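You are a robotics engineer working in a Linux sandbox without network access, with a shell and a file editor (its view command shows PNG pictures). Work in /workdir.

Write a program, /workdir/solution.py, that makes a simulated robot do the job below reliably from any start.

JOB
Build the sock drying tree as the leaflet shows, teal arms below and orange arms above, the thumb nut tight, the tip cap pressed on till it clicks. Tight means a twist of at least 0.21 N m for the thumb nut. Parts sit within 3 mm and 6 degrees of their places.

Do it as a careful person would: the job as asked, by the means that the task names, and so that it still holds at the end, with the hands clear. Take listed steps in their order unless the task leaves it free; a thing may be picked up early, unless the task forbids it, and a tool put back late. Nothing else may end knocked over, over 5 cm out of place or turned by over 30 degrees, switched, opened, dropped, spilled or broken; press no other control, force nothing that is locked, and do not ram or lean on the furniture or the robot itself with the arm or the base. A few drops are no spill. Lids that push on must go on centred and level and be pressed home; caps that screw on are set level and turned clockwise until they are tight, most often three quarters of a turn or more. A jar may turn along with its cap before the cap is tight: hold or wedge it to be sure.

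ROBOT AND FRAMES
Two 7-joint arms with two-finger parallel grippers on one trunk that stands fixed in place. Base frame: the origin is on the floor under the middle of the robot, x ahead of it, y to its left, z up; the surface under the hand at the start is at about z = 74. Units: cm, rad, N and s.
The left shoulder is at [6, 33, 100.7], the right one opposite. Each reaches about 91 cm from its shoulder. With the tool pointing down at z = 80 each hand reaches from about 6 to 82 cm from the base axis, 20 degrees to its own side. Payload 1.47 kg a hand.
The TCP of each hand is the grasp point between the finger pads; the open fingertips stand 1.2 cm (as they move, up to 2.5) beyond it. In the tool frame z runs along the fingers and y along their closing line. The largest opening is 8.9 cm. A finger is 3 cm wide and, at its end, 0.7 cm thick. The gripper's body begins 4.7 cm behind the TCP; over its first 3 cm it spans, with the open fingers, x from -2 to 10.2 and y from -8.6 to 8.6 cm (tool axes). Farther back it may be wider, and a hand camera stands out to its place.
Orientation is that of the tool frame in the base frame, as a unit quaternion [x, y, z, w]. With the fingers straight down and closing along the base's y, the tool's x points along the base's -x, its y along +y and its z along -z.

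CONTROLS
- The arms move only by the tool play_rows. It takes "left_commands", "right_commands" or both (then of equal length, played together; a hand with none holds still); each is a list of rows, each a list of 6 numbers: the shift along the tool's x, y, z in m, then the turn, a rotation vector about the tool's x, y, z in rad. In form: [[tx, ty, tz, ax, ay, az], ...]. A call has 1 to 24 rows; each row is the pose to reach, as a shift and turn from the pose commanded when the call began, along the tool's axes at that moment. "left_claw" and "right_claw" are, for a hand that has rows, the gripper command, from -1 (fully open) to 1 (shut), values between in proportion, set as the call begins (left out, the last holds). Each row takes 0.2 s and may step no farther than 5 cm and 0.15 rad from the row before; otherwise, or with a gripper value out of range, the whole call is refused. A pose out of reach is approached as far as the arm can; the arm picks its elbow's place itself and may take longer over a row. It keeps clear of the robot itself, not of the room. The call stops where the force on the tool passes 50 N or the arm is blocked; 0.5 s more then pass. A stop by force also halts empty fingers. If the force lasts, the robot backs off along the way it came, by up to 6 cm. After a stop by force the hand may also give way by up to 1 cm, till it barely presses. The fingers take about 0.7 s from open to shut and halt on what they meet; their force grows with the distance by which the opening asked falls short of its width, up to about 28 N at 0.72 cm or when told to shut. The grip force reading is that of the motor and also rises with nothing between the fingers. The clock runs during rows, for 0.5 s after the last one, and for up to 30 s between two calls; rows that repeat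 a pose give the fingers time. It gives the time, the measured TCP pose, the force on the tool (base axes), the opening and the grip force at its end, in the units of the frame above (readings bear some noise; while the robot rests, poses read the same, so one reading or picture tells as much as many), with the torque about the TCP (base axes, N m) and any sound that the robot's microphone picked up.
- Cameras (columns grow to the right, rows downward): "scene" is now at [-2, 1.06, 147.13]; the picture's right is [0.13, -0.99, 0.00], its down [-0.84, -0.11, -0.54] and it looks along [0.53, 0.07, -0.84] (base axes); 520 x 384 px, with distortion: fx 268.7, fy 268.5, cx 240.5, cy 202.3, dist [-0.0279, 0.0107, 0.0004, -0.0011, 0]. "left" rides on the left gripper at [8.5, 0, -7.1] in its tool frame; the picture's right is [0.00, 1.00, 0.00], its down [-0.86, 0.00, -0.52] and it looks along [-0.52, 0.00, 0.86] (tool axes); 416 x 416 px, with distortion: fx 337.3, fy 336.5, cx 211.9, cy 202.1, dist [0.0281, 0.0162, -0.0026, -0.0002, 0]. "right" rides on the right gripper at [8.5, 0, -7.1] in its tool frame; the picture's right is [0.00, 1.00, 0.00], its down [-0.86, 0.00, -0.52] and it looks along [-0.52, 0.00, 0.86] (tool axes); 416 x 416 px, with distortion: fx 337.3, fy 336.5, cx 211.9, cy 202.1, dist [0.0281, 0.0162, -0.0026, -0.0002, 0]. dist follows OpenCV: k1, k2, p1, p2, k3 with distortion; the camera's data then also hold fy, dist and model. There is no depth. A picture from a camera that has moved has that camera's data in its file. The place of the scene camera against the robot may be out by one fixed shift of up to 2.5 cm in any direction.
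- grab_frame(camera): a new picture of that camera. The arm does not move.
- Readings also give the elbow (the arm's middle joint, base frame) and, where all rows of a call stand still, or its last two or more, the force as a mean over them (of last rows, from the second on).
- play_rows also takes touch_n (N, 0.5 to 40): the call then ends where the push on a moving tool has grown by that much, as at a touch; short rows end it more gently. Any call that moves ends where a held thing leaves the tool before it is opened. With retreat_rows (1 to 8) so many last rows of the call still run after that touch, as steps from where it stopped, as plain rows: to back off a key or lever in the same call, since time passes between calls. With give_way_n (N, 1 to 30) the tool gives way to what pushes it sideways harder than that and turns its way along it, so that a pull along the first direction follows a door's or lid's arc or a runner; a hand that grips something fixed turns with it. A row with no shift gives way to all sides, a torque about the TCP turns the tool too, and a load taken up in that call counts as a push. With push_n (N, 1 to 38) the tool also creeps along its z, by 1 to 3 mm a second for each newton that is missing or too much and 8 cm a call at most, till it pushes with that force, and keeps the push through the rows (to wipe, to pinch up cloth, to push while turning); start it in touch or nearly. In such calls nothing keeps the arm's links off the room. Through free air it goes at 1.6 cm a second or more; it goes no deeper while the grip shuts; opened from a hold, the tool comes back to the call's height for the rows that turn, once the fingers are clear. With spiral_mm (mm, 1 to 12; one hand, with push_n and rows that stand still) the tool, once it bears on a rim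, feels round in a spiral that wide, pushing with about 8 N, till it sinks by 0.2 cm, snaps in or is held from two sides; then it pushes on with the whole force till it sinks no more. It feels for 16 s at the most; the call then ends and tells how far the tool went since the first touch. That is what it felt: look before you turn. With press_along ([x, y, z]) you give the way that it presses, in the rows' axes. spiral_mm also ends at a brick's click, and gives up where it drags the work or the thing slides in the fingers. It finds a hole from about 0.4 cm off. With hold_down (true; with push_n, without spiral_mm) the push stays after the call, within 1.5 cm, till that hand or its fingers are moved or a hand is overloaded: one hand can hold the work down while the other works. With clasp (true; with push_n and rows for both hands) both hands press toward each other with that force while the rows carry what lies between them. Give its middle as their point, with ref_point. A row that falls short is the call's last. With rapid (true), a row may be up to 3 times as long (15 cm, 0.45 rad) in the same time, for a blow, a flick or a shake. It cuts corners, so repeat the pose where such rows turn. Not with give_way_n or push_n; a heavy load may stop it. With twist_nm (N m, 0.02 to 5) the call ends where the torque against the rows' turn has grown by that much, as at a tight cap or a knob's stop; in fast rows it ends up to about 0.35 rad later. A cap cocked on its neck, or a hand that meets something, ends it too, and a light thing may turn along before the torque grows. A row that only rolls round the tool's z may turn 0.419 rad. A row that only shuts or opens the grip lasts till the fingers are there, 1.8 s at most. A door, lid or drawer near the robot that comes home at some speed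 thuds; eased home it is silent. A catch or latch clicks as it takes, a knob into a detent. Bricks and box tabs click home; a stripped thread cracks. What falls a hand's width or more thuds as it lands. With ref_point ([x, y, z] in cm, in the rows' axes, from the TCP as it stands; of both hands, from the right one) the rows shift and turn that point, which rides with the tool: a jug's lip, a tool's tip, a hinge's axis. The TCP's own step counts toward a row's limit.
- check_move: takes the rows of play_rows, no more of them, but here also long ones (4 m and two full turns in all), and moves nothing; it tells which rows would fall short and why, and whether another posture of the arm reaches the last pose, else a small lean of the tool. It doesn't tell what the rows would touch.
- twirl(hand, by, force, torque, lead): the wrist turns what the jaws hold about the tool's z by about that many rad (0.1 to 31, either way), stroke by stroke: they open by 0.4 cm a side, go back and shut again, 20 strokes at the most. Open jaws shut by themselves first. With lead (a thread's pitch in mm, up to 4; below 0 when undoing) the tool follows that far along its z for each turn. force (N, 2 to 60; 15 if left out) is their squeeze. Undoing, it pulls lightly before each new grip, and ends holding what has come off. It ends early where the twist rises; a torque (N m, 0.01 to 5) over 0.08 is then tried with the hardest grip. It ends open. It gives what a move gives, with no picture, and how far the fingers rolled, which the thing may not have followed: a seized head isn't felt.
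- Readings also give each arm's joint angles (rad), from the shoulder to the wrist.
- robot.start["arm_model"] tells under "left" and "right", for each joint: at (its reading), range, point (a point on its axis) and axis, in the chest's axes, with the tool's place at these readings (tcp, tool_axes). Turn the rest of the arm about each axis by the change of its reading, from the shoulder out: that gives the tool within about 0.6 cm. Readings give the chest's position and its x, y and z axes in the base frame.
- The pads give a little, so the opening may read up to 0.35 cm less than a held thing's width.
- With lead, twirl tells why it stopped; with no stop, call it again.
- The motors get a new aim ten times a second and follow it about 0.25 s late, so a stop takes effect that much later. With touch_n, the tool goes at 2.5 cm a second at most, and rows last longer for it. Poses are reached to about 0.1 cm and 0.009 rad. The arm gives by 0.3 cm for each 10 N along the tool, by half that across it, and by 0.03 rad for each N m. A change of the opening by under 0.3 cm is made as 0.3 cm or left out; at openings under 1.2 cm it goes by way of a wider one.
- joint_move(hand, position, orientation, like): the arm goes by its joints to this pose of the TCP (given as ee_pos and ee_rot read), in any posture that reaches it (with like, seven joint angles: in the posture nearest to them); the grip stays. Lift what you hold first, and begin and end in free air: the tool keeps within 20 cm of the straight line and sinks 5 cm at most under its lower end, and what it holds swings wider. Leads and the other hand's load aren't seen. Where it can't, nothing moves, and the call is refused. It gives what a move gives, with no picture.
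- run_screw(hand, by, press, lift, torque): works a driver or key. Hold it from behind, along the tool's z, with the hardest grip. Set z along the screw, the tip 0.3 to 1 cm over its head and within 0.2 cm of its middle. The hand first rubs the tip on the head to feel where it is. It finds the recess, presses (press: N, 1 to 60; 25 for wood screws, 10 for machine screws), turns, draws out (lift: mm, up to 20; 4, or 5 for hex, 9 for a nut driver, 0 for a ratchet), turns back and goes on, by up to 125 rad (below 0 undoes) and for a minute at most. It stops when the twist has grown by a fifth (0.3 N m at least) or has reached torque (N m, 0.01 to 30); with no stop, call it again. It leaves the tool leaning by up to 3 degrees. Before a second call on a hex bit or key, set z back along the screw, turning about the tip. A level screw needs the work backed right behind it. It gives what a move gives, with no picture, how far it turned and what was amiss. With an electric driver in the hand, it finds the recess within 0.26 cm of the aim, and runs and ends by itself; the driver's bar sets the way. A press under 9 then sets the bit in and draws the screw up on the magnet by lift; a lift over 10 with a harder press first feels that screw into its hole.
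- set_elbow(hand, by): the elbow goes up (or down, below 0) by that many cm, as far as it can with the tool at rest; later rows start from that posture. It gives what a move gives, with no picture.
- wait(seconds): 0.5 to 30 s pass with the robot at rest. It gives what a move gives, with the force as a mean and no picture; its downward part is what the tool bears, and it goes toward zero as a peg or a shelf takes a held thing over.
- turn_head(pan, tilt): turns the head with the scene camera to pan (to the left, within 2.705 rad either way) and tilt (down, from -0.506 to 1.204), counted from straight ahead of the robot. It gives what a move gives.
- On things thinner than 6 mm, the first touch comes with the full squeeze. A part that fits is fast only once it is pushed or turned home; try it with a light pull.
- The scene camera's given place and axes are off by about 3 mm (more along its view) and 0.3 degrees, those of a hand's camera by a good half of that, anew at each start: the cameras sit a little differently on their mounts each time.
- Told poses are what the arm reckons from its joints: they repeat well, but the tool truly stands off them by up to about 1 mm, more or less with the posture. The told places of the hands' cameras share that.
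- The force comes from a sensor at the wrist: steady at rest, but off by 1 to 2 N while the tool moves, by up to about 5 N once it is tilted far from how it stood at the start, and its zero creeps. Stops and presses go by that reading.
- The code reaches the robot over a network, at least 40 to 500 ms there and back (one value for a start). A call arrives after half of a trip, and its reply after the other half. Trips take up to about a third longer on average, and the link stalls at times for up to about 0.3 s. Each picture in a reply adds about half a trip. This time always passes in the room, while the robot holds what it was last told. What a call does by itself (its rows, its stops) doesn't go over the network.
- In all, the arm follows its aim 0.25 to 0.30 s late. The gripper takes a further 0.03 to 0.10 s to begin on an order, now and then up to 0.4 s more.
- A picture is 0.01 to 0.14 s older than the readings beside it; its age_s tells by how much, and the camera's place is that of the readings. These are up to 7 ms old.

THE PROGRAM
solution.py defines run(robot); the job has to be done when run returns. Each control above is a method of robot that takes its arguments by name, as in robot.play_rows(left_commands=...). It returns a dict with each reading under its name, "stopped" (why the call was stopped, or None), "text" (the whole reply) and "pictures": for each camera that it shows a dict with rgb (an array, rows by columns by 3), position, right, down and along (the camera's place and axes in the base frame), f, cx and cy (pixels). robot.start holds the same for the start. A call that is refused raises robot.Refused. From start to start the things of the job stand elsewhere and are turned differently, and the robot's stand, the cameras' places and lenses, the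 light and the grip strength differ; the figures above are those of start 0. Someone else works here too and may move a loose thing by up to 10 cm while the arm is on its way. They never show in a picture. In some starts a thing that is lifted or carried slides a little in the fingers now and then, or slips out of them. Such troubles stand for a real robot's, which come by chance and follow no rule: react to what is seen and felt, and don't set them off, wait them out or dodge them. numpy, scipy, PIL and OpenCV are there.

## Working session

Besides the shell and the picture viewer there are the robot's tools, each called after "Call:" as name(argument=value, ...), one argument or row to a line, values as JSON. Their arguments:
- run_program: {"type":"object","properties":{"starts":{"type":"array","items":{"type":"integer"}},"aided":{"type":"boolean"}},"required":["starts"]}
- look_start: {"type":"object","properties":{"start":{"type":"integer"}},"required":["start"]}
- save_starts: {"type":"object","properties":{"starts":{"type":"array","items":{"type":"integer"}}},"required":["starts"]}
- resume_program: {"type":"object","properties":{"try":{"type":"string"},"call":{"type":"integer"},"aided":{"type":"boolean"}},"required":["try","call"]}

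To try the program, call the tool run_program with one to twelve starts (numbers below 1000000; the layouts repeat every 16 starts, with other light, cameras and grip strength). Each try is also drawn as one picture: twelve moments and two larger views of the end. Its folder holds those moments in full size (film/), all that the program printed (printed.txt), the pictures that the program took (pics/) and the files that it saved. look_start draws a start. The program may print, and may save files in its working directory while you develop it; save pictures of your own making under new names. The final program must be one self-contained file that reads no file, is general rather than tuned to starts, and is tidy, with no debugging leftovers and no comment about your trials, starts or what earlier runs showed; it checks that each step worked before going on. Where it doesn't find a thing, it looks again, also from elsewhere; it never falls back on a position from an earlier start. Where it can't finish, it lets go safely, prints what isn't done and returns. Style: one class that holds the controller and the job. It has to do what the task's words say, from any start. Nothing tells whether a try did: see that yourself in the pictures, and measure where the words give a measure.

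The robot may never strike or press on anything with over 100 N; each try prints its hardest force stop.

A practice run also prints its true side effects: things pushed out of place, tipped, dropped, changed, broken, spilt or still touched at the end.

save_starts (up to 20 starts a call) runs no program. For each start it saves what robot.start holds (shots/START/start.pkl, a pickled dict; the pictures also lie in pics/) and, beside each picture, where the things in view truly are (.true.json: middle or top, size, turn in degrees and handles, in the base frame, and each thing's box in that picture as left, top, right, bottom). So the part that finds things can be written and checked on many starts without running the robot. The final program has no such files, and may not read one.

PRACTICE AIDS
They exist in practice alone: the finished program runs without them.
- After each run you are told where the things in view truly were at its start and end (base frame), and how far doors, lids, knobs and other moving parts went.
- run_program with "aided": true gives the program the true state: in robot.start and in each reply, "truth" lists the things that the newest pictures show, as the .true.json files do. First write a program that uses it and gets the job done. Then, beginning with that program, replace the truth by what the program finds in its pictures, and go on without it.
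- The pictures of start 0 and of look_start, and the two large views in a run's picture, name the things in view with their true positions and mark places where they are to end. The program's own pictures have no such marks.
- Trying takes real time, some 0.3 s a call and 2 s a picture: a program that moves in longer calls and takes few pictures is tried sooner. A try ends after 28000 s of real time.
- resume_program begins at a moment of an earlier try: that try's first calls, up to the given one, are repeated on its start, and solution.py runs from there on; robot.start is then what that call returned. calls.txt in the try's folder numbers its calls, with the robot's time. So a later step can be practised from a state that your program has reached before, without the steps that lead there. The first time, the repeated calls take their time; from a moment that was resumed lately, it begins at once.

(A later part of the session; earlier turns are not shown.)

```bash
cd /workdir && ls -la && cat vis.py
```

```text
total 88
drwxr-xr-x  7 agent agent 4096 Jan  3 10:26 .
drwxr-xr-x 22 root  root  4096 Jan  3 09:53 ..
-rw-r--r--  1 agent agent 4773 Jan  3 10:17 ba.py
-rw-r--r--  1 agent agent  303 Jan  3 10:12 crop.py
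-rw-r--r--  1 agent agent  401 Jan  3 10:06 geo.py
-rw-r--r--  1 agent agent 2038 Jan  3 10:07 lib0.py
-rw-r--r--  1 agent agent 2102 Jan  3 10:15 m2.py
-rw-r--r--  1 agent agent  327 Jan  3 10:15 m3.py
-rw-r--r--  1 agent agent 3936 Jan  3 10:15 meas.py
-rw-r--r--  1 agent agent  748 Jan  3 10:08 mont.py
drwxr-xr-x  2 agent agent 4096 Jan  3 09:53 pics
-rw-r--r--  1 agent agent 3788 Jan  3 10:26 proto_base.py
drwxr-xr-x  8 agent agent 4096 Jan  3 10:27 runs
drwxr-xr-x 18 agent agent 4096 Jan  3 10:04 shots
-rw-r--r--  1 agent agent 5183 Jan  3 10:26 solution.py
drwxr-xr-x  3 agent agent 4096 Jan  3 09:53 start0
drwxr-xr-x  2 agent agent 4096 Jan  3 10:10 v
-rw-r--r--  1 agent agent 7502 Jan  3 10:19 vis.py
import math
from types import SimpleNamespace as Record
import cv2
import numpy as np
from scipy.spatial.transform import Rotation

X, Y, Z = np.eye(3)
import os
GAMMA=float(os.environ.get('G',1.0))

def unit(v):
    v = np.asarray(v, float)
    return v / (np.linalg.norm(v, axis=-1, keepdims=True) + 1e-12)

def pose(position=(0, 0, 0), rotation=None):
    t = np.eye(4)
    t[:3, 3] = position
    if rotation is not None:
        t[:3, :3] = rotation
    return t

def turn(axis, degrees):
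    return cv2.Rodrigues(np.asarray(axis, float) * math.radians(degrees))[0]

def twist(step):
    return pose(step[:3], cv2.Rodrigues(np.asarray(step[3:6], float))[0])

def inverse(t):
    return pose(-t[:3, :3].T @ t[:3, 3], t[:3, :3].T)

def apply(t, points):
    return np.asarray(points) @ t[:3, :3].T + t[:3, 3]

def segment(p, q, a, b, bevel=0.0, pitch=0.2):
    p, q = np.asarray(p, float), np.asarray(q, float)
    n = max(2, round(np.linalg.norm(q - p) / pitch)) if pitch>0 else -pitch
    s = (np.arange(n)[:, None] + 0.9) / (n + 0.8)
    return np.hstack([p + s * (q - p), np.tile([*unit(q - p), *a, *b, bevel], (n, 1))])

def ring(radius, z, up, side=1, bevel=0.0, pitch=0.2):
    n = 60
    out = np.array([[math.cos(a), math.sin(a), 0] for a in np.arange(n) * 2 * math.pi / n])
    return np.hstack([out * (radius - side * bevel) + Z * (z - up * bevel), np.cross(Z, out), np.tile(Z * up, (n, 1)), out * side, np.full((n, 1), bevel)])

def box_edges(lo, hi, bevel=0.0, pitch=0.2, skip=()):
    ends = {-1: np.add(lo, bevel), 1: np.subtract(hi, bevel)}
    rows = []
    for i, j, k in ((0, 1, 2), (1, 0, 2), (2, 0, 1)):
        for sj in (-1, 1):
            for sk in (-1, 1):
                if (j, sj) in skip or (k, sk) in skip: continue
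                p = ends[-1].copy()
                p[j], p[k] = ends[sj][j], ends[sk][k]
                q = p.copy()
                q[i] = ends[1][i]
                rows.append(segment(p, q, np.eye(3)[k] * sk, np.eye(3)[j] * sj, bevel, pitch))
    return np.vstack(rows)

def square_rim(centre, width, degrees, up):
    rows = []
    for k in range(4):
        out, along = turn(Z, degrees + 90 * k)[:, :2].T
        middle = np.add(centre, out * width / 2)
        rows.append(segment(middle - along * width / 2, middle + along * width / 2, Z * up, -out, pitch=-6))
    return np.vstack(rows)

def block(lo, hi):
    return Record(round=False, frame=pose(np.add(lo, hi) / 2), half=np.subtract(hi, lo) / 2)

def drum(radius, z0, z1):
    return Record(round=True, frame=pose(Z * (z0 + z1) / 2), half=np.array([radius, radius, (z1 - z0) / 2]))

def wall(radius, z0, z1, pitch=0.2):
    z = np.linspace(z0, z1, 12)[1:-1]
    return np.array([[radius, h, 1, 0] for h in z])

def hidden(points, eye, solids):
    out = np.zeros(len(points), bool)
    for s in solids:
        back = inverse(s.frame)
        p = apply(back, points)
        d = apply(back, eye) - p + 1e-9
        t1, t2 = (-s.half - p) / d, (s.half - p) / d
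        near, far = np.minimum(t1, t2), np.maximum(t1, t2)
        if s.round:
            a, b = (d[:, :2] ** 2).sum(1), (p[:, :2] * d[:, :2]).sum(1)
            root = np.sqrt(np.maximum(b * b - a * ((p[:, :2] ** 2).sum(1) - s.half[0] ** 2), 0))
            near[:, :2], far[:, :2] = ((-b - root) / a)[:, None], ((-b + root) / a)[:, None]
        out |= np.maximum(near.max(1), 0) < np.minimum(far.min(1), 1) - 1e-4
    return out

def contour(shape, eye):
    e = shape.edges
    p, t, a, b, bevel = e[:, :3], e[:, 3:6], e[:, 6:9], e[:, 9:12], e[:, 12:]
    v = unit(eye - p)
    fa, fb = (a * v).sum(1), (b * v).sum(1)
    n = unit(np.cross(t, v))
    outline = fa * fb < 0
    crease = (fa > 0.1) & (fb > 0.1)
    n *= np.where((n * np.where(outline[:, None], a + b, b)).sum(1) < 0, -1, 1)[:, None]
    p = p + bevel * np.where(outline[:, None], n, unit(a + b))
    lift = unit(a + b)
    keep = outline | crease
    parts = [(p[keep], t[keep], n[keep], outline[keep], lift[keep], np.nonzero(keep)[0])]
    if len(shape.profile):
        r, z, nr, nz = shape.profile.T
        reach = max(math.hypot(eye[0], eye[1]), 1e-6)
        c = (r * nr + (z - eye[2]) * nz) / (nr * reach)
        ok = np.abs(c) < 1
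        for sign in (-1, 1):
            angle = math.atan2(eye[1], eye[0]) + sign * np.arccos(c[ok])
            out = np.stack([np.cos(angle), np.sin(angle), 0 * angle], 1)
            q, m = out * r[ok, None] + Z * z[ok, None], out * nr[ok, None] + Z * nz[ok, None]
            parts.append((q, unit(np.cross(m, eye - q)), m, np.ones(len(q), bool), m, len(e)+np.nonzero(ok)[0]))
    p, t, n, outline, lift, idx = (np.concatenate(c) for c in zip(*parts))
    seen = ~hidden(p + 0.06 * lift, eye, shape.solids)
    return p[seen], t[seen], n[seen], outline[seen], idx[seen]

def make_view(picture, fix=np.eye(4)):
    axes = np.array([picture[k] for k in ('right', 'down', 'along')], float).T
    told = pose(picture['position'], Rotation.from_matrix(axes).as_matrix())
    rgb = np.asarray(picture['rgb'], np.float32)
    return Record(told=told, frame=told @ fix, f=np.array([picture['f'], picture.get('fy', picture['f'])]),
                  c=np.array([picture['cx'], picture['cy']]), dist=np.array(picture.get('dist', np.zeros(5)), float), rgb=rgb,
                  smooth=cv2.GaussianBlur((rgb/255)**GAMMA, (0, 0), 0.6))

def project(view, points):
    q = apply(inverse(view.frame), points)
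    x, y = (q[..., :2] / np.maximum(q[..., 2:], 0.5)).T
    k1, k2, p1, p2, k3 = view.dist
    r2 = np.minimum(x * x + y * y, 2.0)
    gain = 1 + r2 * (k1 + r2 * (k2 + r2 * k3))
    return np.array([x * gain + 2 * p1 * x * y + p2 * (r2 + 2 * x * x), y * gain + 2 * p2 * x * y + p1 * (r2 + 2 * y * y)]).T * view.f + view.c

def sample(image, px):
    px = px.astype(np.float32)
    return cv2.remap(image, px[..., 0], px[..., 1], cv2.INTER_CUBIC, borderMode=cv2.BORDER_REPLICATE)

def find_edges(view, shape, t, reach, others=()):
    eye = view.frame[:3, 3]
    p, tan, n, outline, idx = contour(shape, apply(inverse(t), eye))
    w = apply(t, p)
    px = project(view, w)
    along = unit(project(view, apply(t, p + 0.01 * tan)) - px)
    normal = along[:, ::-1] * [1, -1]
    normal *= np.sign(((project(view, apply(t, p + 0.01 * n)) - px) * normal).sum(1))[:, None]
    size = np.array(view.rgb.shape[1::-1])
    ok = (px > 4).all(1) & (px < size - 5).all(1) & ~hidden(w, eye, others)
    p, px, normal, along, outline, idx = p[ok], px[ok], normal[ok], along[ok], outline[ok], idx[ok]
    if not len(p):
        return Record(p=p, px=px, normal=normal, weight=np.zeros(0), outline=outline, idx=idx, off=np.zeros(0))
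    s = np.arange(-reach - 1, reach + 1.1, 0.5)
    line = px[:, None] + s[None, :, None] * normal[:, None]
    prof = sum(sample(view.smooth, line + k * along[:, None]) for k in (-1, 0, 1)) / 3
    g = np.linalg.norm(prof[:, 2:] - prof[:, :-2], axis=2)
    peak = (g[:, 1:-1] >= g[:, 2:]) & (g[:, 1:-1] > g[:, :-2])
    coded = 255*np.maximum(prof,1e-5)**(1/GAMMA)
    gc = np.linalg.norm(coded[:, 2:] - coded[:, :-2], axis=2)
    score = peak * gc[:, 1:-1] * np.exp(-0.5 * (s[2:-2] / (0.7*reach)) ** 2)
    k = score.argmax(1) + 1
    i = np.arange(len(k))
    l, m, r = g[i, k - 1], g[i, k], g[i, k + 1]
    off = s[k + 1] + 0.25 * (l - r) / np.minimum(l - 2 * m + r, -1e-9)
    weight = np.clip((gc[i,k] - 2) / 8, 0, 1) * (score.max(1) > 0)
    off=np.where(weight>0,off,0)
    return Record(p=p, px=px + off[:, None] * normal, normal=normal, weight=weight, outline=outline, idx=idx, off=off)
```

```bash
cd /workdir && cat meas.py && cat ba.py && cat proto_base.py && cat solution.py | tail -60
```

```text
from vis import *
import pickle,sys
from scipy.optimize import least_squares
NOP=np.zeros((0,4))
def hub(R,w,sw,sr,ang,h=1.6):
    e=[ring(R,h/2,1),ring(R,-h/2,-1),square_rim(Z*h/2,w,0,1)]
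    for k in range(4): e.append(square_rim(turn(Z,ang+90*k)@X*sr+Z*h/2,sw,ang,1))
    return Record(edges=np.vstack(e),profile=wall(R,-h/2,h/2),solids=[drum(R,-h/2,h/2)])
def tube(R,r,h):
    return Record(edges=np.vstack([ring(R,h/2,1),ring(R,-h/2,-1),ring(r,h/2,1,-1)]),profile=wall(R,-h/2,h/2),solids=[drum(R,-h/2,h/2)])
def draw(view,shape,t,sc=3,pad=15):
    p=contour(shape,apply(inverse(t),view.frame[:3,3]))[0]
    px=project(view,apply(t,p))
    lo=np.clip(px.min(0)-pad,0,415).astype(int);hi=np.clip(px.max(0)+pad,0,415).astype(int)
    im=(255*(view.rgb[lo[1]:hi[1],lo[0]:hi[0],::-1]/255)**0.7).astype(np.uint8)
    if not im.size: return np.zeros((5,5,3),np.uint8)
    im=cv2.resize(im,None,fx=sc,fy=sc,interpolation=cv2.INTER_CUBIC)
    for q in px:
        c=(q-lo+0.5)*sc-0.5; cv2.circle(im,(int(c[0]*16),int(c[1]*16)),10,(0,0,255),-1,cv2.LINE_AA,4)
    return np.ascontiguousarray(im[::-1,::-1])
def sheet(ims,f,W=1600):
    rows=[];cur=[];w=0
    for i in ims:
        if w+i.shape[1]>W and cur: rows.append(cur);cur=[];w=0
        cur.append(i);w+=i.shape[1]
    rows.append(cur); out=[]
    for r in rows:
        H=max(i.shape[0] for i in r); a=np.hstack([np.pad(i,((0,H-i.shape[0]),(0,0),(0,0))) for i in r]); out.append(a)
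    W=max(a.shape[1] for a in out)
    cv2.imwrite(f,np.vstack([np.pad(a,((0,0),(0,W-a.shape[1]),(0,0))) for a in out]))
def load(n,d='runs/004_start4'):
    import glob
    return make_view(pickle.load(open(glob.glob(f'{d}/{n:03d}_*.pkl')[0],'rb')))
def solve(views,build,par,t,free,reaches=(8,5,3,2,2),shift=True):
    par=np.array(par,float); sh=np.zeros((len(views),3)); base=[v.frame.copy() for v in views]
    for it,reach in enumerate(reaches):
        sp=build(*par); ms=[find_edges(v,sp,t,reach) for v in views]
        fr=free if it>0 else []
        cs=[]
        for v,m in zip(views,ms):
            cs.append(apply(inverse(t),v.frame[:3,3]))
        def res(x):
            pp=par.copy(); pp[fr]+=x[6:6+len(fr)]; s=build(*pp); tt=t@twist(x[:6]); out=[x[:6]*0.3]
            for k,(v,m) in enumerate(zip(views,ms)):
                d=sh[k]+x[6+len(fr)+3*k:][:3]; v.frame=pose(d)@base[k]; out.append(d*(10 if shift else 1000))
                p=m.p
                if len(fr) and len(s.edges)==len(sp.edges) and len(s.profile)==len(sp.profile):
                    p=p.copy(); e=m.idx<len(s.edges); p[e]+=(s.edges-sp.edges)[m.idx[e],:3]
                    j=m.idx[~e]-len(s.edges); dp=(s.profile-sp.profile)[j]; p[~e]+=unit(p[~e]*[1,1,0])*dp[:,:1]+Z*dp[:,1:2]
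                out.append(((project(v,apply(tt,p))-m.px)*m.normal).sum(1)*m.weight)
            return np.concatenate(out)
        r=least_squares(res,np.zeros(6+len(fr)+3*len(views)),loss='cauchy',f_scale=reach/5,diff_step=None)
        x=r.x; rr=res(x); t=t@twist(x[:6]); par[fr]+=x[6:6+len(fr)]; sh+=x[6+len(fr):].reshape(-1,3)
    print('par',par.round(3),'pos',t[:3,3].round(2),'z',t[:3,2].round(3),'yaw',round(math.degrees(math.atan2(t[1,0],t[0,0])),1),'mad',np.median(abs(rr)).round(3),'sh',abs(sh).max().round(3))
    return par,t,[draw(v,build(*par),t) for v in views]
if __name__=='__main__':
    ims=[]
    ims+=solve([load(6),load(7)],hub,[2.9,1.26,.85,1.95,0],pose([47.1,37.5,75.9],turn(X,-24)@turn(Z,8)),[1,2,3])[2]
    ims+=solve([load(16),load(17)],hub,[2.8,1.26,.85,1.95,45],pose([55.8,-36.2,76],turn(Z,-149)),[1,2,3])[2]
    ims+=solve([load(21)],tube,[2.8,.9,.6],pose([59.3,-26.3,76.3]),[1])[2]
    ims+=solve([load(11)],tube,[2.8,.9,.6],pose([59.3,22.7,76.3]),[1])[2]
    ims+=solve([load(14),load(15)],tube,[1.5,.4,1.4],pose([35.2,-3.5,75.9]),[0,1,2])[2]
    ims+=solve([load(8,'runs/003_start4'),load(9,'runs/003_start4'),load(3)],tube,[1.4,.9,7.5],pose([66.2,-7.1,77.75]),[1])[2]
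    sheet(ims,'v/a.png')
from meas import *
def arm(L,bev,pw,pl,px0,bh,bw):
    e=[box_edges([0,-bw/2,-bh],[L,bw/2,0],bev,pitch=-10),box_edges([px0,-pw/2,-bh-pl],[px0+pw,pw/2,-bh],0.0,pitch=-6,skip=[(2,1)])]
    return Record(edges=np.vstack(e),profile=NOP,solids=[block([0.04,-bw/2+.04,-bh+.04],[L-.04,bw/2-.04,-.04]),block([px0,-pw/2,-bh-pl],[px0+pw,pw/2,-bh])])
def stand(R,ri,hr,hf,cr,ch,w,hp,sr,hs,R0,tr):
    e=[ring(R,hr,1),ring(ri,hr,1,-1),ring(R0,0,-1),ring(cr,ch,1),box_edges([-w/2,-w/2,ch],[w/2,w/2,hp],0,pitch=-20,skip=[(2,-1)]),ring(tr,hs,1)]
    return Record(edges=np.vstack(e),profile=np.vstack([wall(cr,hf,ch),wall(sr,hp,hs-.3)]),solids=[drum(R0-.02,0,hf),drum(cr,hf,ch),block([-w/2,-w/2,ch],[w/2,w/2,hp]),drum(tr,hp,hs-.1)])
FING=[block([-1.6,s*4.4-(s<0)*2.5,-4],[1.6,s*4.4+(s>0)*2.5,1.4]) for s in(-1,1)]
TC=pose([8.5,0,-7.0],np.array([[0,1,0],[-.855,0,-.518],[-.518,0,.855]]).T)
def fingers(v): return [Record(round=False,half=f.half,frame=v.told@inverse(TC)@f.frame) for f in FING]
def ba(objs,reaches=(6,4,3,2,2,1.5,1.5),fix=np.zeros(7),vs=0.02):
    # obj: Record(views,build,par,free,t,sig)
    views=[]
    for o in objs:
        o.par=np.array(o.par,float)
        for v in o.views:
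            if not any(v is w for w in views): views.append(v); v.sh=np.zeros(3); v.f0=v.f.copy()
    fix=fix.copy()
    def setv(fx,sh):
        for v,d in zip(views,sh): v.frame=pose(d)@v.told@twist(fx[:6]); v.f=v.f0*(1+fx[6])
    sh=np.zeros((len(views),3))
    for it,reach in enumerate(reaches):
        setv(fix,sh)
        for o in objs:
            o.sp=o.build(*o.par); o.ms=[find_edges(v,o.sp,o.t,reach,fingers(v)) for v in o.views]; o.fr=o.free if it>0 else []
            o.D=[]
            for j in o.fr:
                pp=o.par.copy(); pp[j]+=1e-3; s=o.build(*pp); Ds=[]
                for m in o.ms:
                    d=np.zeros_like(m.p); e=m.idx<len(s.edges); de=(s.edges-o.sp.edges)[m.idx[e]]; E=o.sp.edges[m.idx[e]]
                    d[e]=de[:,:3]+de[:,12:]*unit(m.p[e]-E[:,:3])
                    if (~e).any():
                        dp=(s.profile-o.sp.profile)[m.idx[~e]-len(s.edges)]; d[~e]=unit(m.p[~e]*[1,1,0])*dp[:,:1]+Z*dp[:,1:2]
                    Ds.append(d/1e-3)
                o.D.append(Ds)
        n0=7+3*len(views)
        def res(x,split=False):
            fx=fix+x[:7]; s=sh+x[7:n0].reshape(-1,3); setv(fx,s); pri=[fx/[.2,.2,.2,.004,.004,.004,.005]*.3,s.ravel()/vs*.3]; out=[]; k=n0
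            for o in objs:
                tt=o.t@twist(x[k:k+6]); dp=x[k+6:k+6+len(o.fr)]; pri+=[x[k:k+6]*np.array(o.sig),dp*3]; k+=6+len(o.fr)
                r=[]
                for i,(v,m) in enumerate(zip(o.views,o.ms)):
                    p=m.p+sum(a*D[i] for a,D in zip(dp,o.D))
                    r.append(((project(v,apply(tt,p))-m.px)*m.normal).sum(1)*m.weight)
                out.append(np.concatenate(r))
            if split: return out
            r=np.concatenate(out); c=reach/6
            return np.concatenate(pri+[np.sign(r)*c*np.sqrt(np.log1p((r/c)**2))])
        x=least_squares(res,np.zeros(n0+sum(6+len(o.fr) for o in objs)),max_nfev=8,x_scale='jac').x
        rr=res(x,True); fix+=x[:7]; sh+=x[7:n0].reshape(-1,3); k=n0
        for o in objs:
            o.t=o.t@twist(x[k:k+6]); o.par[o.fr]+=x[k+6:k+6+len(o.fr)]; k+=6+len(o.fr)
    np.set_printoptions(suppress=True,linewidth=200)
    print('fix',fix.round(4),'sh',sh.std(0).round(3))
    for o,r in zip(objs,rr):
        t=o.t; print(o.build.__name__,o.par.round(3),'pos',t[:3,3].round(2),'z',t[:3,2].round(3),'yaw',round(math.degrees(math.atan2(t[1,0],t[0,0])),1),'mad',np.median(abs(r[r!=0])).round(3))
    return fix
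if __name__=='__main__':
    V={i:load(i) for i in range(16)}; W={i:load(i,'runs/003_start4') for i in(8,9)}
    F=[1,1,1,1,1,1]; S=[1,1,1,1e4,1e4,1]
    objs=[Record(views=[V[i] for i in(0,2,3,4,5,12,13,14,15)],build=stand,par=[8.25,7.8,2.1,1,1.6,2.1,1.2,21.35,.4,24.15,8.2,.3],free=list(range(12)),t=pose([49.95,-1.95,75.2]),sig=S),
      Record(views=[V[6],V[7]],build=hub,par=[2.9,1.26,.85,2,0,1.6],free=[1,2,3,5],t=pose([47.3,37.42,75.5],turn(X,-24)@turn(Z,6)),sig=F),
      Record(views=[V[i] for i in(8,9,10)],build=arm,par=[12.9,.1,.8,1.3,0.05,.9,1],free=[0,1,2,3,4,5,6],t=pose([37.5,16.7,79.0],turn(Z,90)),sig=S),
      Record(views=[V[11],V[8]],build=tube,par=[2.8,.9,.6],free=[1,2],t=pose([59.5,22.6,76.0]),sig=S),
      Record(views=[V[14],V[15],V[12],V[13]],build=tube,par=[1.5,.4,1.3],free=[0,1,2],t=pose([35.25,-3.6,75.8]),sig=S),
      Record(views=[W[9],V[3],V[2],V[4]],build=tube,par=[1.4,.9,7.5],free=[0,1,2],t=pose([66.3,-7.25,77.6]),sig=S)]
    ba(objs)
    o=objs[0]; ims=[draw(v,o.sp,o.t,2) for v in o.views[1:4]]; o=objs[2]; ims+=[draw(o.views[1],o.sp,o.t,3)]; o=objs[4]; ims+=[draw(o.views[0],o.sp,o.t,3)]
    sheet(ims,'v/a.png')
import math, pickle
import numpy as np, cv2
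from scipy.spatial.transform import Rotation
X, Y, Z = np.eye(3)
DOWN=np.diag([-1.,1,-1])
def pose(position=(0, 0, 0), rotation=None):
    t = np.eye(4); t[:3, 3] = position
    if rotation is not None: t[:3, :3] = rotation
    return t
def turn(axis, degrees): return cv2.Rodrigues(np.asarray(axis, float) * math.radians(degrees))[0]
def inverse(t): return pose(-t[:3, :3].T @ t[:3, 3], t[:3, :3].T)
def rotvec(r): return Rotation.from_matrix(r).as_rotvec()
def tip(gap): return 1.2+math.sqrt(5.5**2-(gap/2-0.9)**2)-4.204
def split(R):
    q=Rotation.from_matrix(R@DOWN).as_quat(); yaw=2*math.atan2(q[2],q[3])
    return math.degrees(yaw), rotvec(R@DOWN@turn(Z,-math.degrees(yaw)))
class P:
    def __init__(s,robot):
        s.r=robot; s.last=robot.start; s.n=0; s.aim={h:s.meas(h) for h in('left','right')}
        np.set_printoptions(suppress=True,precision=2,linewidth=200)
    def meas(s,h): return pose(s.last[h+'_ee_pos'],Rotation.from_quat(s.last[h+'_ee_rot']).as_matrix())
    def play(s,h,poses,gap=None,**kw):
        for i in range(0,len(poses),24):
            b=inverse(s.aim[h]); rows=[]
            for t in poses[i:i+24]:
                d=b@t; rows.append([*map(float,d[:3,3]/100),*map(float,rotvec(d[:3,:3]))])
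            a={h+'_commands':rows}
            if gap is not None: a[h+'_claw']=float(np.clip(1-2*gap/8.89,-1,1))
            s.last=s.r.play_rows(**a,**kw); s.aim[h]=poses[i:i+24][-1]
            e=np.linalg.norm(s.aim[h][:3,3]-s.last[h+'_ee_pos'])
            if s.last['stopped'] or e>.3 or 'push_n' in kw:
                s.aim[h]=s.meas(h)
                if s.last['stopped']: print('  STOP',s.last['stopped'][:90]); return False
                if 'push_n' not in kw: print('  SHORT',e); return False
        return True
    def go(s,h,p=None,R=None,step=4.,hold=0,**kw):
        a=s.aim[h]; p=a[:3,3] if p is None else np.array(p,float); R=a[:3,:3] if R is None else R
        y0,s0=split(a[:3,:3]); y1,s1=split(R); dy=(y1-y0+180)%360-180
        q7=s.last[h+'_joint angles'][6]; sh=np.array([6,33 if h=='left' else -33])
        az=lambda v: math.atan2(*(v[:2]-sh)[::-1])
        q=q7-math.radians(dy)+az(p)-az(a[:3,3])
        if abs(q)>3.3 and abs(dy)>5: dy+=360*np.sign(q)
        n=max(1,math.ceil(max(np.linalg.norm(p-a[:3,3])/step,(abs(math.radians(dy))+np.linalg.norm(s1-s0))/.13)))
        ps=[pose(a[:3,3]+(p-a[:3,3])*f,Rotation.from_rotvec(s0+(s1-s0)*f).as_matrix()@turn(Z,y0+dy*f)@DOWN) for f in np.arange(1,n+1)/n]
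        return s.play(h,ps+[ps[-1]]*hold,**kw)
    def rel(s,h,d,**kw): return s.go(h,s.aim[h][:3,3]+d,**kw)
    def grip(s,h,gap):
        s.play(h,[s.aim[h]]*4,gap=gap); s.rep(h,f'grip {gap}')
    def rep(s,h,tag):
        l=s.last; print(tag,l['t'],l[h+'_ee_pos'],'F',l[h+'_contact_force'],'T',l[h+'_wrist_torque'],'gap',l[h+'_finger_gap'],l[h+'_finger_force'],[x for x in l['text'].split('\n') if not x.startswith(('left_','right_','chest','head','t:','left joints','right joints','stopped'))])
    def truth(s,name):
        for t in s.last.get('truth',[]):
            if name in t['name']: print('   truth',t['name'],t['centre'],t['yaw'],t['tilt'])
    def snap(s,h,name):
        r=s.r.grab_frame(camera=h); p=dict(r['pictures'][h]); p['truth']=r.get('truth'); s.last['truth']=r.get('truth') or []
        if h!='scene': p['tool']=s.meas(h); p['gap']=s.last[h+'_finger_gap']; p['hand']=h
        pickle.dump(p,open(f'{s.n:03d}_{name}.pkl','wb')); s.n+=1
    def pick(s,h,p,R,w,name,H=108):
        p=np.array(p,float)
        s.go(h,[*s.aim[h][:2,3],max(H,s.aim[h][2,3])]); s.go(h,[*(p-R[:,2]*8)[:2],H],R,gap=min(8.89,w+1.8))
        s.go(h,p-R[:,2]*8); s.go(h,p-R[:,2]*3); s.go(h,p,step=.6,touch_n=6); s.grip(h,0); s.rel(h,[0,0,8]); s.snap(h,name); s.go(h,[*p[:2],H])
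            s.last=s.r.play_rows(**a,**kw); s.aim[h]=poses[i:i+24][-1]
            e=np.linalg.norm(s.aim[h][:3,3]-s.last[h+'_ee_pos'])
            if s.last['stopped'] or e>.3 or 'push_n' in kw:
                s.aim[h]=s.meas(h)
                if s.last['stopped']: print('  STOP',s.last['stopped'][:90]); return False
                if 'push_n' not in kw: print('  SHORT',e); return False
        return True
    def go(s,h,p=None,R=None,step=4.,hold=0,**kw):
        a=s.aim[h]; p=a[:3,3] if p is None else np.array(p,float); R=a[:3,:3] if R is None else R
        y0,s0=split(a[:3,:3]); y1,s1=split(R); dy=(y1-y0+180)%360-180
        q7=s.last[h+'_joint angles'][6]; sh=np.array([6,33 if h=='left' else -33])
        az=lambda v: math.atan2(*(v[:2]-sh)[::-1])
        q=q7-math.radians(dy)+az(p)-az(a[:3,3])
        if abs(q)>3.3 and abs(dy)>5: dy+=360*np.sign(q)
        n=max(1,math.ceil(max(np.linalg.norm(p-a[:3,3])/step,(abs(math.radians(dy))+np.linalg.norm(s1-s0))/.13)))
        ps=[pose(a[:3,3]+(p-a[:3,3])*f,Rotation.from_rotvec(s0+(s1-s0)*f).as_matrix()@turn(Z,y0+dy*f)@DOWN) for f in np.arange(1,n+1)/n]
        return s.play(h,ps+[ps[-1]]*hold,**kw)
    def rel(s,h,d,**kw): return s.go(h,s.aim[h][:3,3]+d,**kw)
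    def grip(s,h,gap):
        s.play(h,[s.aim[h]]*4,gap=gap); s.rep(h,f'grip {gap}')
    def rep(s,h,tag):
        l=s.last; print(tag,l['t'],l[h+'_ee_pos'],'F',l[h+'_contact_force'],'T',l[h+'_wrist_torque'],'gap',l[h+'_finger_gap'],l[h+'_finger_force'],[x for x in l['text'].split('\n') if not x.startswith(('left_','right_','chest','head','t:','left joints','right joints','stopped'))])
    def truth(s,name):
        for t in s.last.get('truth',[]):
            if name in t['name']: print('   truth',t['name'],t['centre'],t['yaw'],t['tilt'])
    def snap(s,h,name):
        r=s.r.grab_frame(camera=h); p=dict(r['pictures'][h]); p['truth']=r.get('truth'); s.last['truth']=r.get('truth') or []
        if h!='scene': p['tool']=s.meas(h); p['gap']=s.last[h+'_finger_gap']; p['hand']=h
        pickle.dump(p,open(f'{s.n:03d}_{name}.pkl','wb')); s.n+=1
    def pick(s,h,p,R,w,name,H=108):
        p=np.array(p,float)
        s.go(h,[*s.aim[h][:2,3],max(H,s.aim[h][2,3])]); s.go(h,[*(p-R[:,2]*8)[:2],H],R,gap=min(8.89,w+1.8))
        s.go(h,p-R[:,2]*8); s.go(h,p-R[:,2]*3); s.go(h,p,step=.6,touch_n=6); s.grip(h,0); s.rel(h,[0,0,8]); s.snap(h,name); s.go(h,[*p[:2],H])
def run(robot):
    b=P(robot); S=np.array([49.85,-1.85,0])
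    b.go('left',[35,35,108],DOWN)
    h='right'
    b.pick(h,[66.2,-7.1,81.5],DOWN,2.8,'spacer')
    b.go(h,S+[0,0,108]); b.rep(h,'over'); b.go(h,S+[0,0,96],step=.6,touch_n=4); b.rep(h,'down')
    if b.last['stopped']:
        b.play(h,[b.aim[h]]*2,push_n=5,spiral_mm=4); b.rep(h,'spiral')
        b.go(h,[*b.aim[h][:2,3],96],step=.6,touch_n=6); b.rep(h,'down')
    for d in (.1,.1,-.3,-.1,.2):
        b.rel(h,[d,0,0],hold=2); b.rep(h,f'x {d}')
    b.grip(h,5); b.go(h,S+[0,0,108]); b.snap(h,'after'); b.truth('long'); b.truth('foot'); b.go(h,[35,-35,108])
    h='left'
    Rh=turn(X,-24.5)@turn(Z,6.5); R=Rh@turn(Z,90)@DOWN
    b.pick(h,np.array([47.15,37.5,75.87])+Rh[:,2]*(tip(5.8)-.5),R,5.8,'hub')
    b.go(h,S+[0,0,104],DOWN); b.snap(h,'hubover'); b.truth('teal hub')
    b.go(h,S+[0,0,95.8],step=.6,touch_n=4); b.rep(h,'down')
    for k in range(2):
      if b.last['stopped']:
        b.snap(h,'hubstop'); b.truth('teal hub')
        b.play(h,[b.aim[h]]*2,push_n=5,spiral_mm=4); b.rep(h,'spiral')
        b.go(h,[*b.aim[h][:2,3],95.8],step=.6,touch_n=6); b.rep(h,'down')
    b.snap(h,'hubon'); b.truth('teal hub')
    for d in (.1,.1,.1,-.4,-.1,-.1,.3):
        b.rel(h,[d,0,0],hold=2); b.rep(h,f'x {d}')
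    b.grip(h,8); b.go(h,S+[0,0,108]); b.snap(h,'after'); b.truth('teal hub'); b.truth('foot')
    b.snap('scene','scene')
```

View /workdir/start0/pics/000_scene.png

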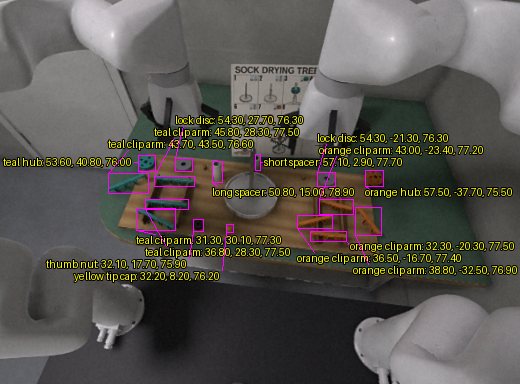

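```bash
cd /workdir && cat shots/7/pics/000_scene.true.json | head -c 2500; echo; ls runs runs/007_start4 runs/004_start4; cat runs/007_start4/printed.txt | cut -c1-260; cat mont.py
```

```text
{"time_s": 0.0, "things": [{"name": "long spacer", "centre": [60.6, 29.0, 77.7], "size": [2.8, 2.8, 7.5], "yaw": -81.0, "tilt": 0, "foot_top_z": [74.0, 81.5], "box": [172, 149, 185, 170]}, {"name": "teal hub", "centre": [50.5, 49.5, 75.5], "size": [5.8, 5.8, 1.6], "yaw": 93.0, "tilt": 14, "foot_top_z": [74.0, 77.0], "box": [101, 174, 120, 191]}, {"name": "teal clip arm", "centre": [62.1, 44.0, 75.1], "size": [12.9, 1.0, 3.5], "yaw": 48.0, "tilt": 86, "foot_top_z": [73.8, 76.3], "box": [128, 151, 152, 170]}, {"name": "teal clip arm", "centre": [36.8, 33.3, 77.5], "size": [12.9, 1.0, 3.5], "yaw": 90.0, "tilt": 0, "foot_top_z": [75.8, 79.3], "box": [120, 214, 166, 226]}, {"name": "teal clip arm", "centre": [41.3, 33.3, 77.5], "size": [12.9, 1.0, 3.5], "yaw": 90.0, "tilt": 0, "foot_top_z": [75.8, 79.3], "box": [125, 201, 170, 213]}, {"name": "teal clip arm", "centre": [45.8, 33.3, 77.5], "size": [12.9, 1.0, 3.5], "yaw": 90.0, "tilt": 0, "foot_top_z": [75.8, 79.3], "box": [131, 189, 174, 201]}, {"name": "lock disc", "centre": [54.3, 32.7, 76.3], "size": [5.6, 5.6, 0.6], "yaw": -90.0, "tilt": 0, "foot_top_z": [76.0, 76.6], "box": [155, 170, 172, 185]}, {"name": "short spacer", "centre": [58.2, 5.3, 77.7], "size": [2.8, 2.8, 5.0], "yaw": -159.0, "tilt": 0, "foot_top_z": [75.2, 80.2], "box": [244, 164, 253, 181]}, {"name": "orange hub", "centre": [61.1, -32.6, 74.8], "size": [5.6, 5.6, 1.6], "yaw": -77.0, "tilt": 0, "foot_top_z": [74.0, 75.6], "box": [353, 175, 374, 192]}, {"name": "orange clip arm", "centre": [36.7, -17.3, 77.5], "size": [9.9, 1.0, 3.5], "yaw": 70.0, "tilt": 0, "foot_top_z":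 [75.8, 79.3], "box": [305, 230, 341, 250]}, {"name": "orange clip arm", "centre": [44.4, -28.8, 76.9], "size": [9.9, 1.0, 3.5], "yaw": 74.0, "tilt": 0, "foot_top_z": [75.2, 78.7], "box": [344, 213, 380, 231]}, {"name": "orange clip arm", "centre": [60.9, -13.5, 75.7], "size": [9.9, 1.0, 3.5], "yaw": -101.0, "tilt": 0, "foot_top_z": [74.0, 77.5], "box": [291, 168, 322, 183]}, {"name": "orange clip arm", "centre": [57.4, -25.9, 76.9], "size": [9.9, 1.0, 3.5], "yaw": 180.0, "tilt": 0, "foot_top_z": [75.2, 78.7], "box": [343, 171, 350, 198]}, {"name": "lock disc", "centre": [54.3, -16.3, 76.3], "size": [5.6, 5.6, 0.6], "yaw": -90.0, "tilt": 0, "foot_top_z": [76.0, 76.6], "box": [306, 185, 325, 200]}, {"name": "thumb nut", "centre": [28.0, 34.0, 75.5], "size": [3.0, 3.0, 1.4], "yaw": 132.0, "tilt": 37, "foot_top_z": [73.6, 77.3], "box": [127, 246, 140, 258]}, {"name": "yellow tip 
runs:
002_start4
003_start4
004_start4
005_start4
006_start4
007_start4

runs/004_start4:
000_poletop.pkl
001_poletop.pkl
002_poletop.pkl
003_poleside.pkl
004_poleside.pkl
005_poleside.pkl
006_thub.pkl
007_thub.pkl
008_tarm.pkl
009_tarm.pkl
010_tarm.pkl
011_disc.pkl
012_cap.pkl
013_cap.pkl
014_nut.pkl
015_nut.pkl
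016_ohub.pkl
017_ohub.pkl
018_oarm.pkl
019_oarm.pkl
020_oarm.pkl
021_disc.pkl
022_spacer.pkl
calls.txt
film
film.png
pics
printed.txt
solution.py

runs/007_start4:
000_spacer.pkl
001_after.pkl
002_hub.pkl
003_hubover.pkl
004_hubstop.pkl
005_hubon.pkl
006_after.pkl
007_scene.pkl
calls.txt
film
film.png
pics
printed.txt
solution.py
  SHORT 1.531078051570204
grip 0 14.4 [66.17, -7.16, 81.54] F [-0.1, -0.1, 0.0] T [0.0, -0.01, 0.01] gap 2.79 21.7 []
  SHORT 2.4419049940569013
over 20.9 [49.86, -1.76, 107.98] F [-0.1, 0.2, -0.4] T [-0.02, -0.01, -0.01] gap 2.79 22.2 []
down 26.7 [49.86, -1.82, 95.93] F [-1.1, -0.1, -0.1] T [-0.04, -0.07, 0.0] gap 2.79 22.4 []
x 0.1 28.3 [49.86, -1.82, 95.94] F [-3.2, -0.8, 0.8] T [-0.05, -0.06, 0.0] gap 2.79 22.3 []
x 0.1 29.9 [49.89, -1.81, 95.93] F [-4.5, -1.3, 1.3] T [-0.07, -0.01, 0.0] gap 2.79 21.9 []
x -0.3 31.4 [49.82, -1.81, 95.9] F [-0.2, -0.1, -0.3] T [0.02, -0.02, 0.0] gap 2.79 21.6 []
x -0.1 33.0 [49.71, -1.82, 95.88] F [0.3, 0.1, -0.6] T [0.0, 0.01, 0.01] gap 2.79 21.9 []
x 0.2 34.6 [49.88, -1.79, 95.96] F [-0.1, -0.1, -0.2] T [-0.05, 0.04, 0.01] gap 2.79 21.6 []
grip 5 36.6 [49.88, -1.8, 95.96] F [0.3, 0.1, 0.1] T [-0.02, 0.04, 0.0] gap 4.99 0.1 ['heard: thud']
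   truth long spacer [49.9, -1.8, 81.9] -32.0 0
  SHORT 4.548965116103455
  SHORT 25.198431993249326
  SHORT 29.19375672184152
  SHORT 14.365395842416858
grip 0 54.0 [38.51, 36.82, 107.83] F [0.0, 0.7, 0.5] T [-0.08, -0.01, 0.0] gap 0.0 17.9 []
  SHORT 1.6103105290595348
  SHORT 10.712545206836953
  SHORT 24.95903732117888
   truth teal hub [47.1, 37.5, 75.9] -82.0 24
  STOP stopped in row 23 (left hand): the force on the tool changed by as much as was asked; the 
down 79.3 [49.11, 0.62, 96.93] F [0.0, 2.7, 0.5] T [-0.06, -0.02, 0.0] gap 0.0 17.8 []
   truth teal hub [47.1, 37.5, 75.9] -82.0 24
  STOP stopped in row 2 (left hand): it sank and bears again, or is held from two sides; the comm
spiral 89.7 [48.93, 0.52, 91.15] F [-0.3, 0.9, 1.3] T [-0.1, -0.05, 0.0] gap 0.0 18.0 ['the left tool went since the first touch: [-0.1, -0.06, -5.15]']
down 92.6 [49.01, 0.53, 95.82] F [-0.3, 1.2, 0.7] T [-0.09, -0.04, -0.01] gap 0.0 18.3 []
   truth teal hub [47.1, 37.5, 75.9] -82.0 24
x 0.1 94.8 [49.07, 0.56, 95.79] F [-0.4, 1.3, 0.4] T [-0.05, 0.01, -0.02] gap 0.0 17.9 []
x 0.1 96.4 [49.16, 0.6, 95.77] F [-0.9, 1.6, 0.2] T [-0.06, 0.02, -0.03] gap 0.0 18.1 []
x 0.1 98.0 [49.27, 0.62, 95.78] F [-0.4, 1.7, 0.7] T [-0.08, -0.03, -0.01] gap 0.0 17.5 []
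x -0.4 99.6 [48.88, 0.53, 95.81] F [0.2, 0.4, 0.4] T [-0.04, 0.02, -0.02] gap 0.0 18.2 []
x -0.1 101.2 [48.77, 0.51, 95.8] F [0.1, 0.6, 0.6] T [-0.06, 0.01, -0.01] gap 0.0 18.1 []
x -0.1 102.8 [48.69, 0.53, 95.78] F [0.0, 0.6, 0.4] T [-0.06, 0.0, -0.01] gap 0.0 17.8 []
x 0.3 104.3 [48.99, 0.56, 95.81] F [-0.1, 0.7, 0.4] T [-0.08, -0.03, -0.01] gap 0.0 18.6 []
grip 8 106.7 [48.98, 0.56, 95.8] F [-0.2, 0.7, 0.5] T [-0.08, -0.03, -0.01] gap 7.96 0.0 []
  SHORT 5.2634399398112315
   truth teal hub [47.1, 37.5, 75.9] -82.0 24
import sys,pickle,cv2,numpy as np
out=sys.argv[1]; sc=float(sys.argv[2]); nc=int(sys.argv[3]); ims=[]
for f in sys.argv[4:]:
    if f.endswith('.pkl'): im=pickle.load(open(f,'rb'))['rgb'][:,:,::-1]
    else: im=cv2.imread(f)
    if im.shape[0]==416: im=im[::-1,::-1]
    im=cv2.resize(np.ascontiguousarray(im),None,fx=sc,fy=sc,interpolation=cv2.INTER_CUBIC)
    im=(255*(im/255.)**0.75).astype(np.uint8)
    cv2.putText(im,f.split('/')[-1][:-4],(3,12),0,0.4,(0,255,255),1)
    ims.append(im)
H=max(i.shape[0] for i in ims);W=max(i.shape[1] for i in ims)
ims=[np.pad(i,((0,H-i.shape[0]),(0,W-i.shape[1]),(0,0))) for i in ims]
while len(ims)%nc: ims.append(ims[0]*0)
cv2.imwrite(out,np.vstack([np.hstack(ims[i:i+nc]) for i in range(0,len(ims),nc)]))
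```

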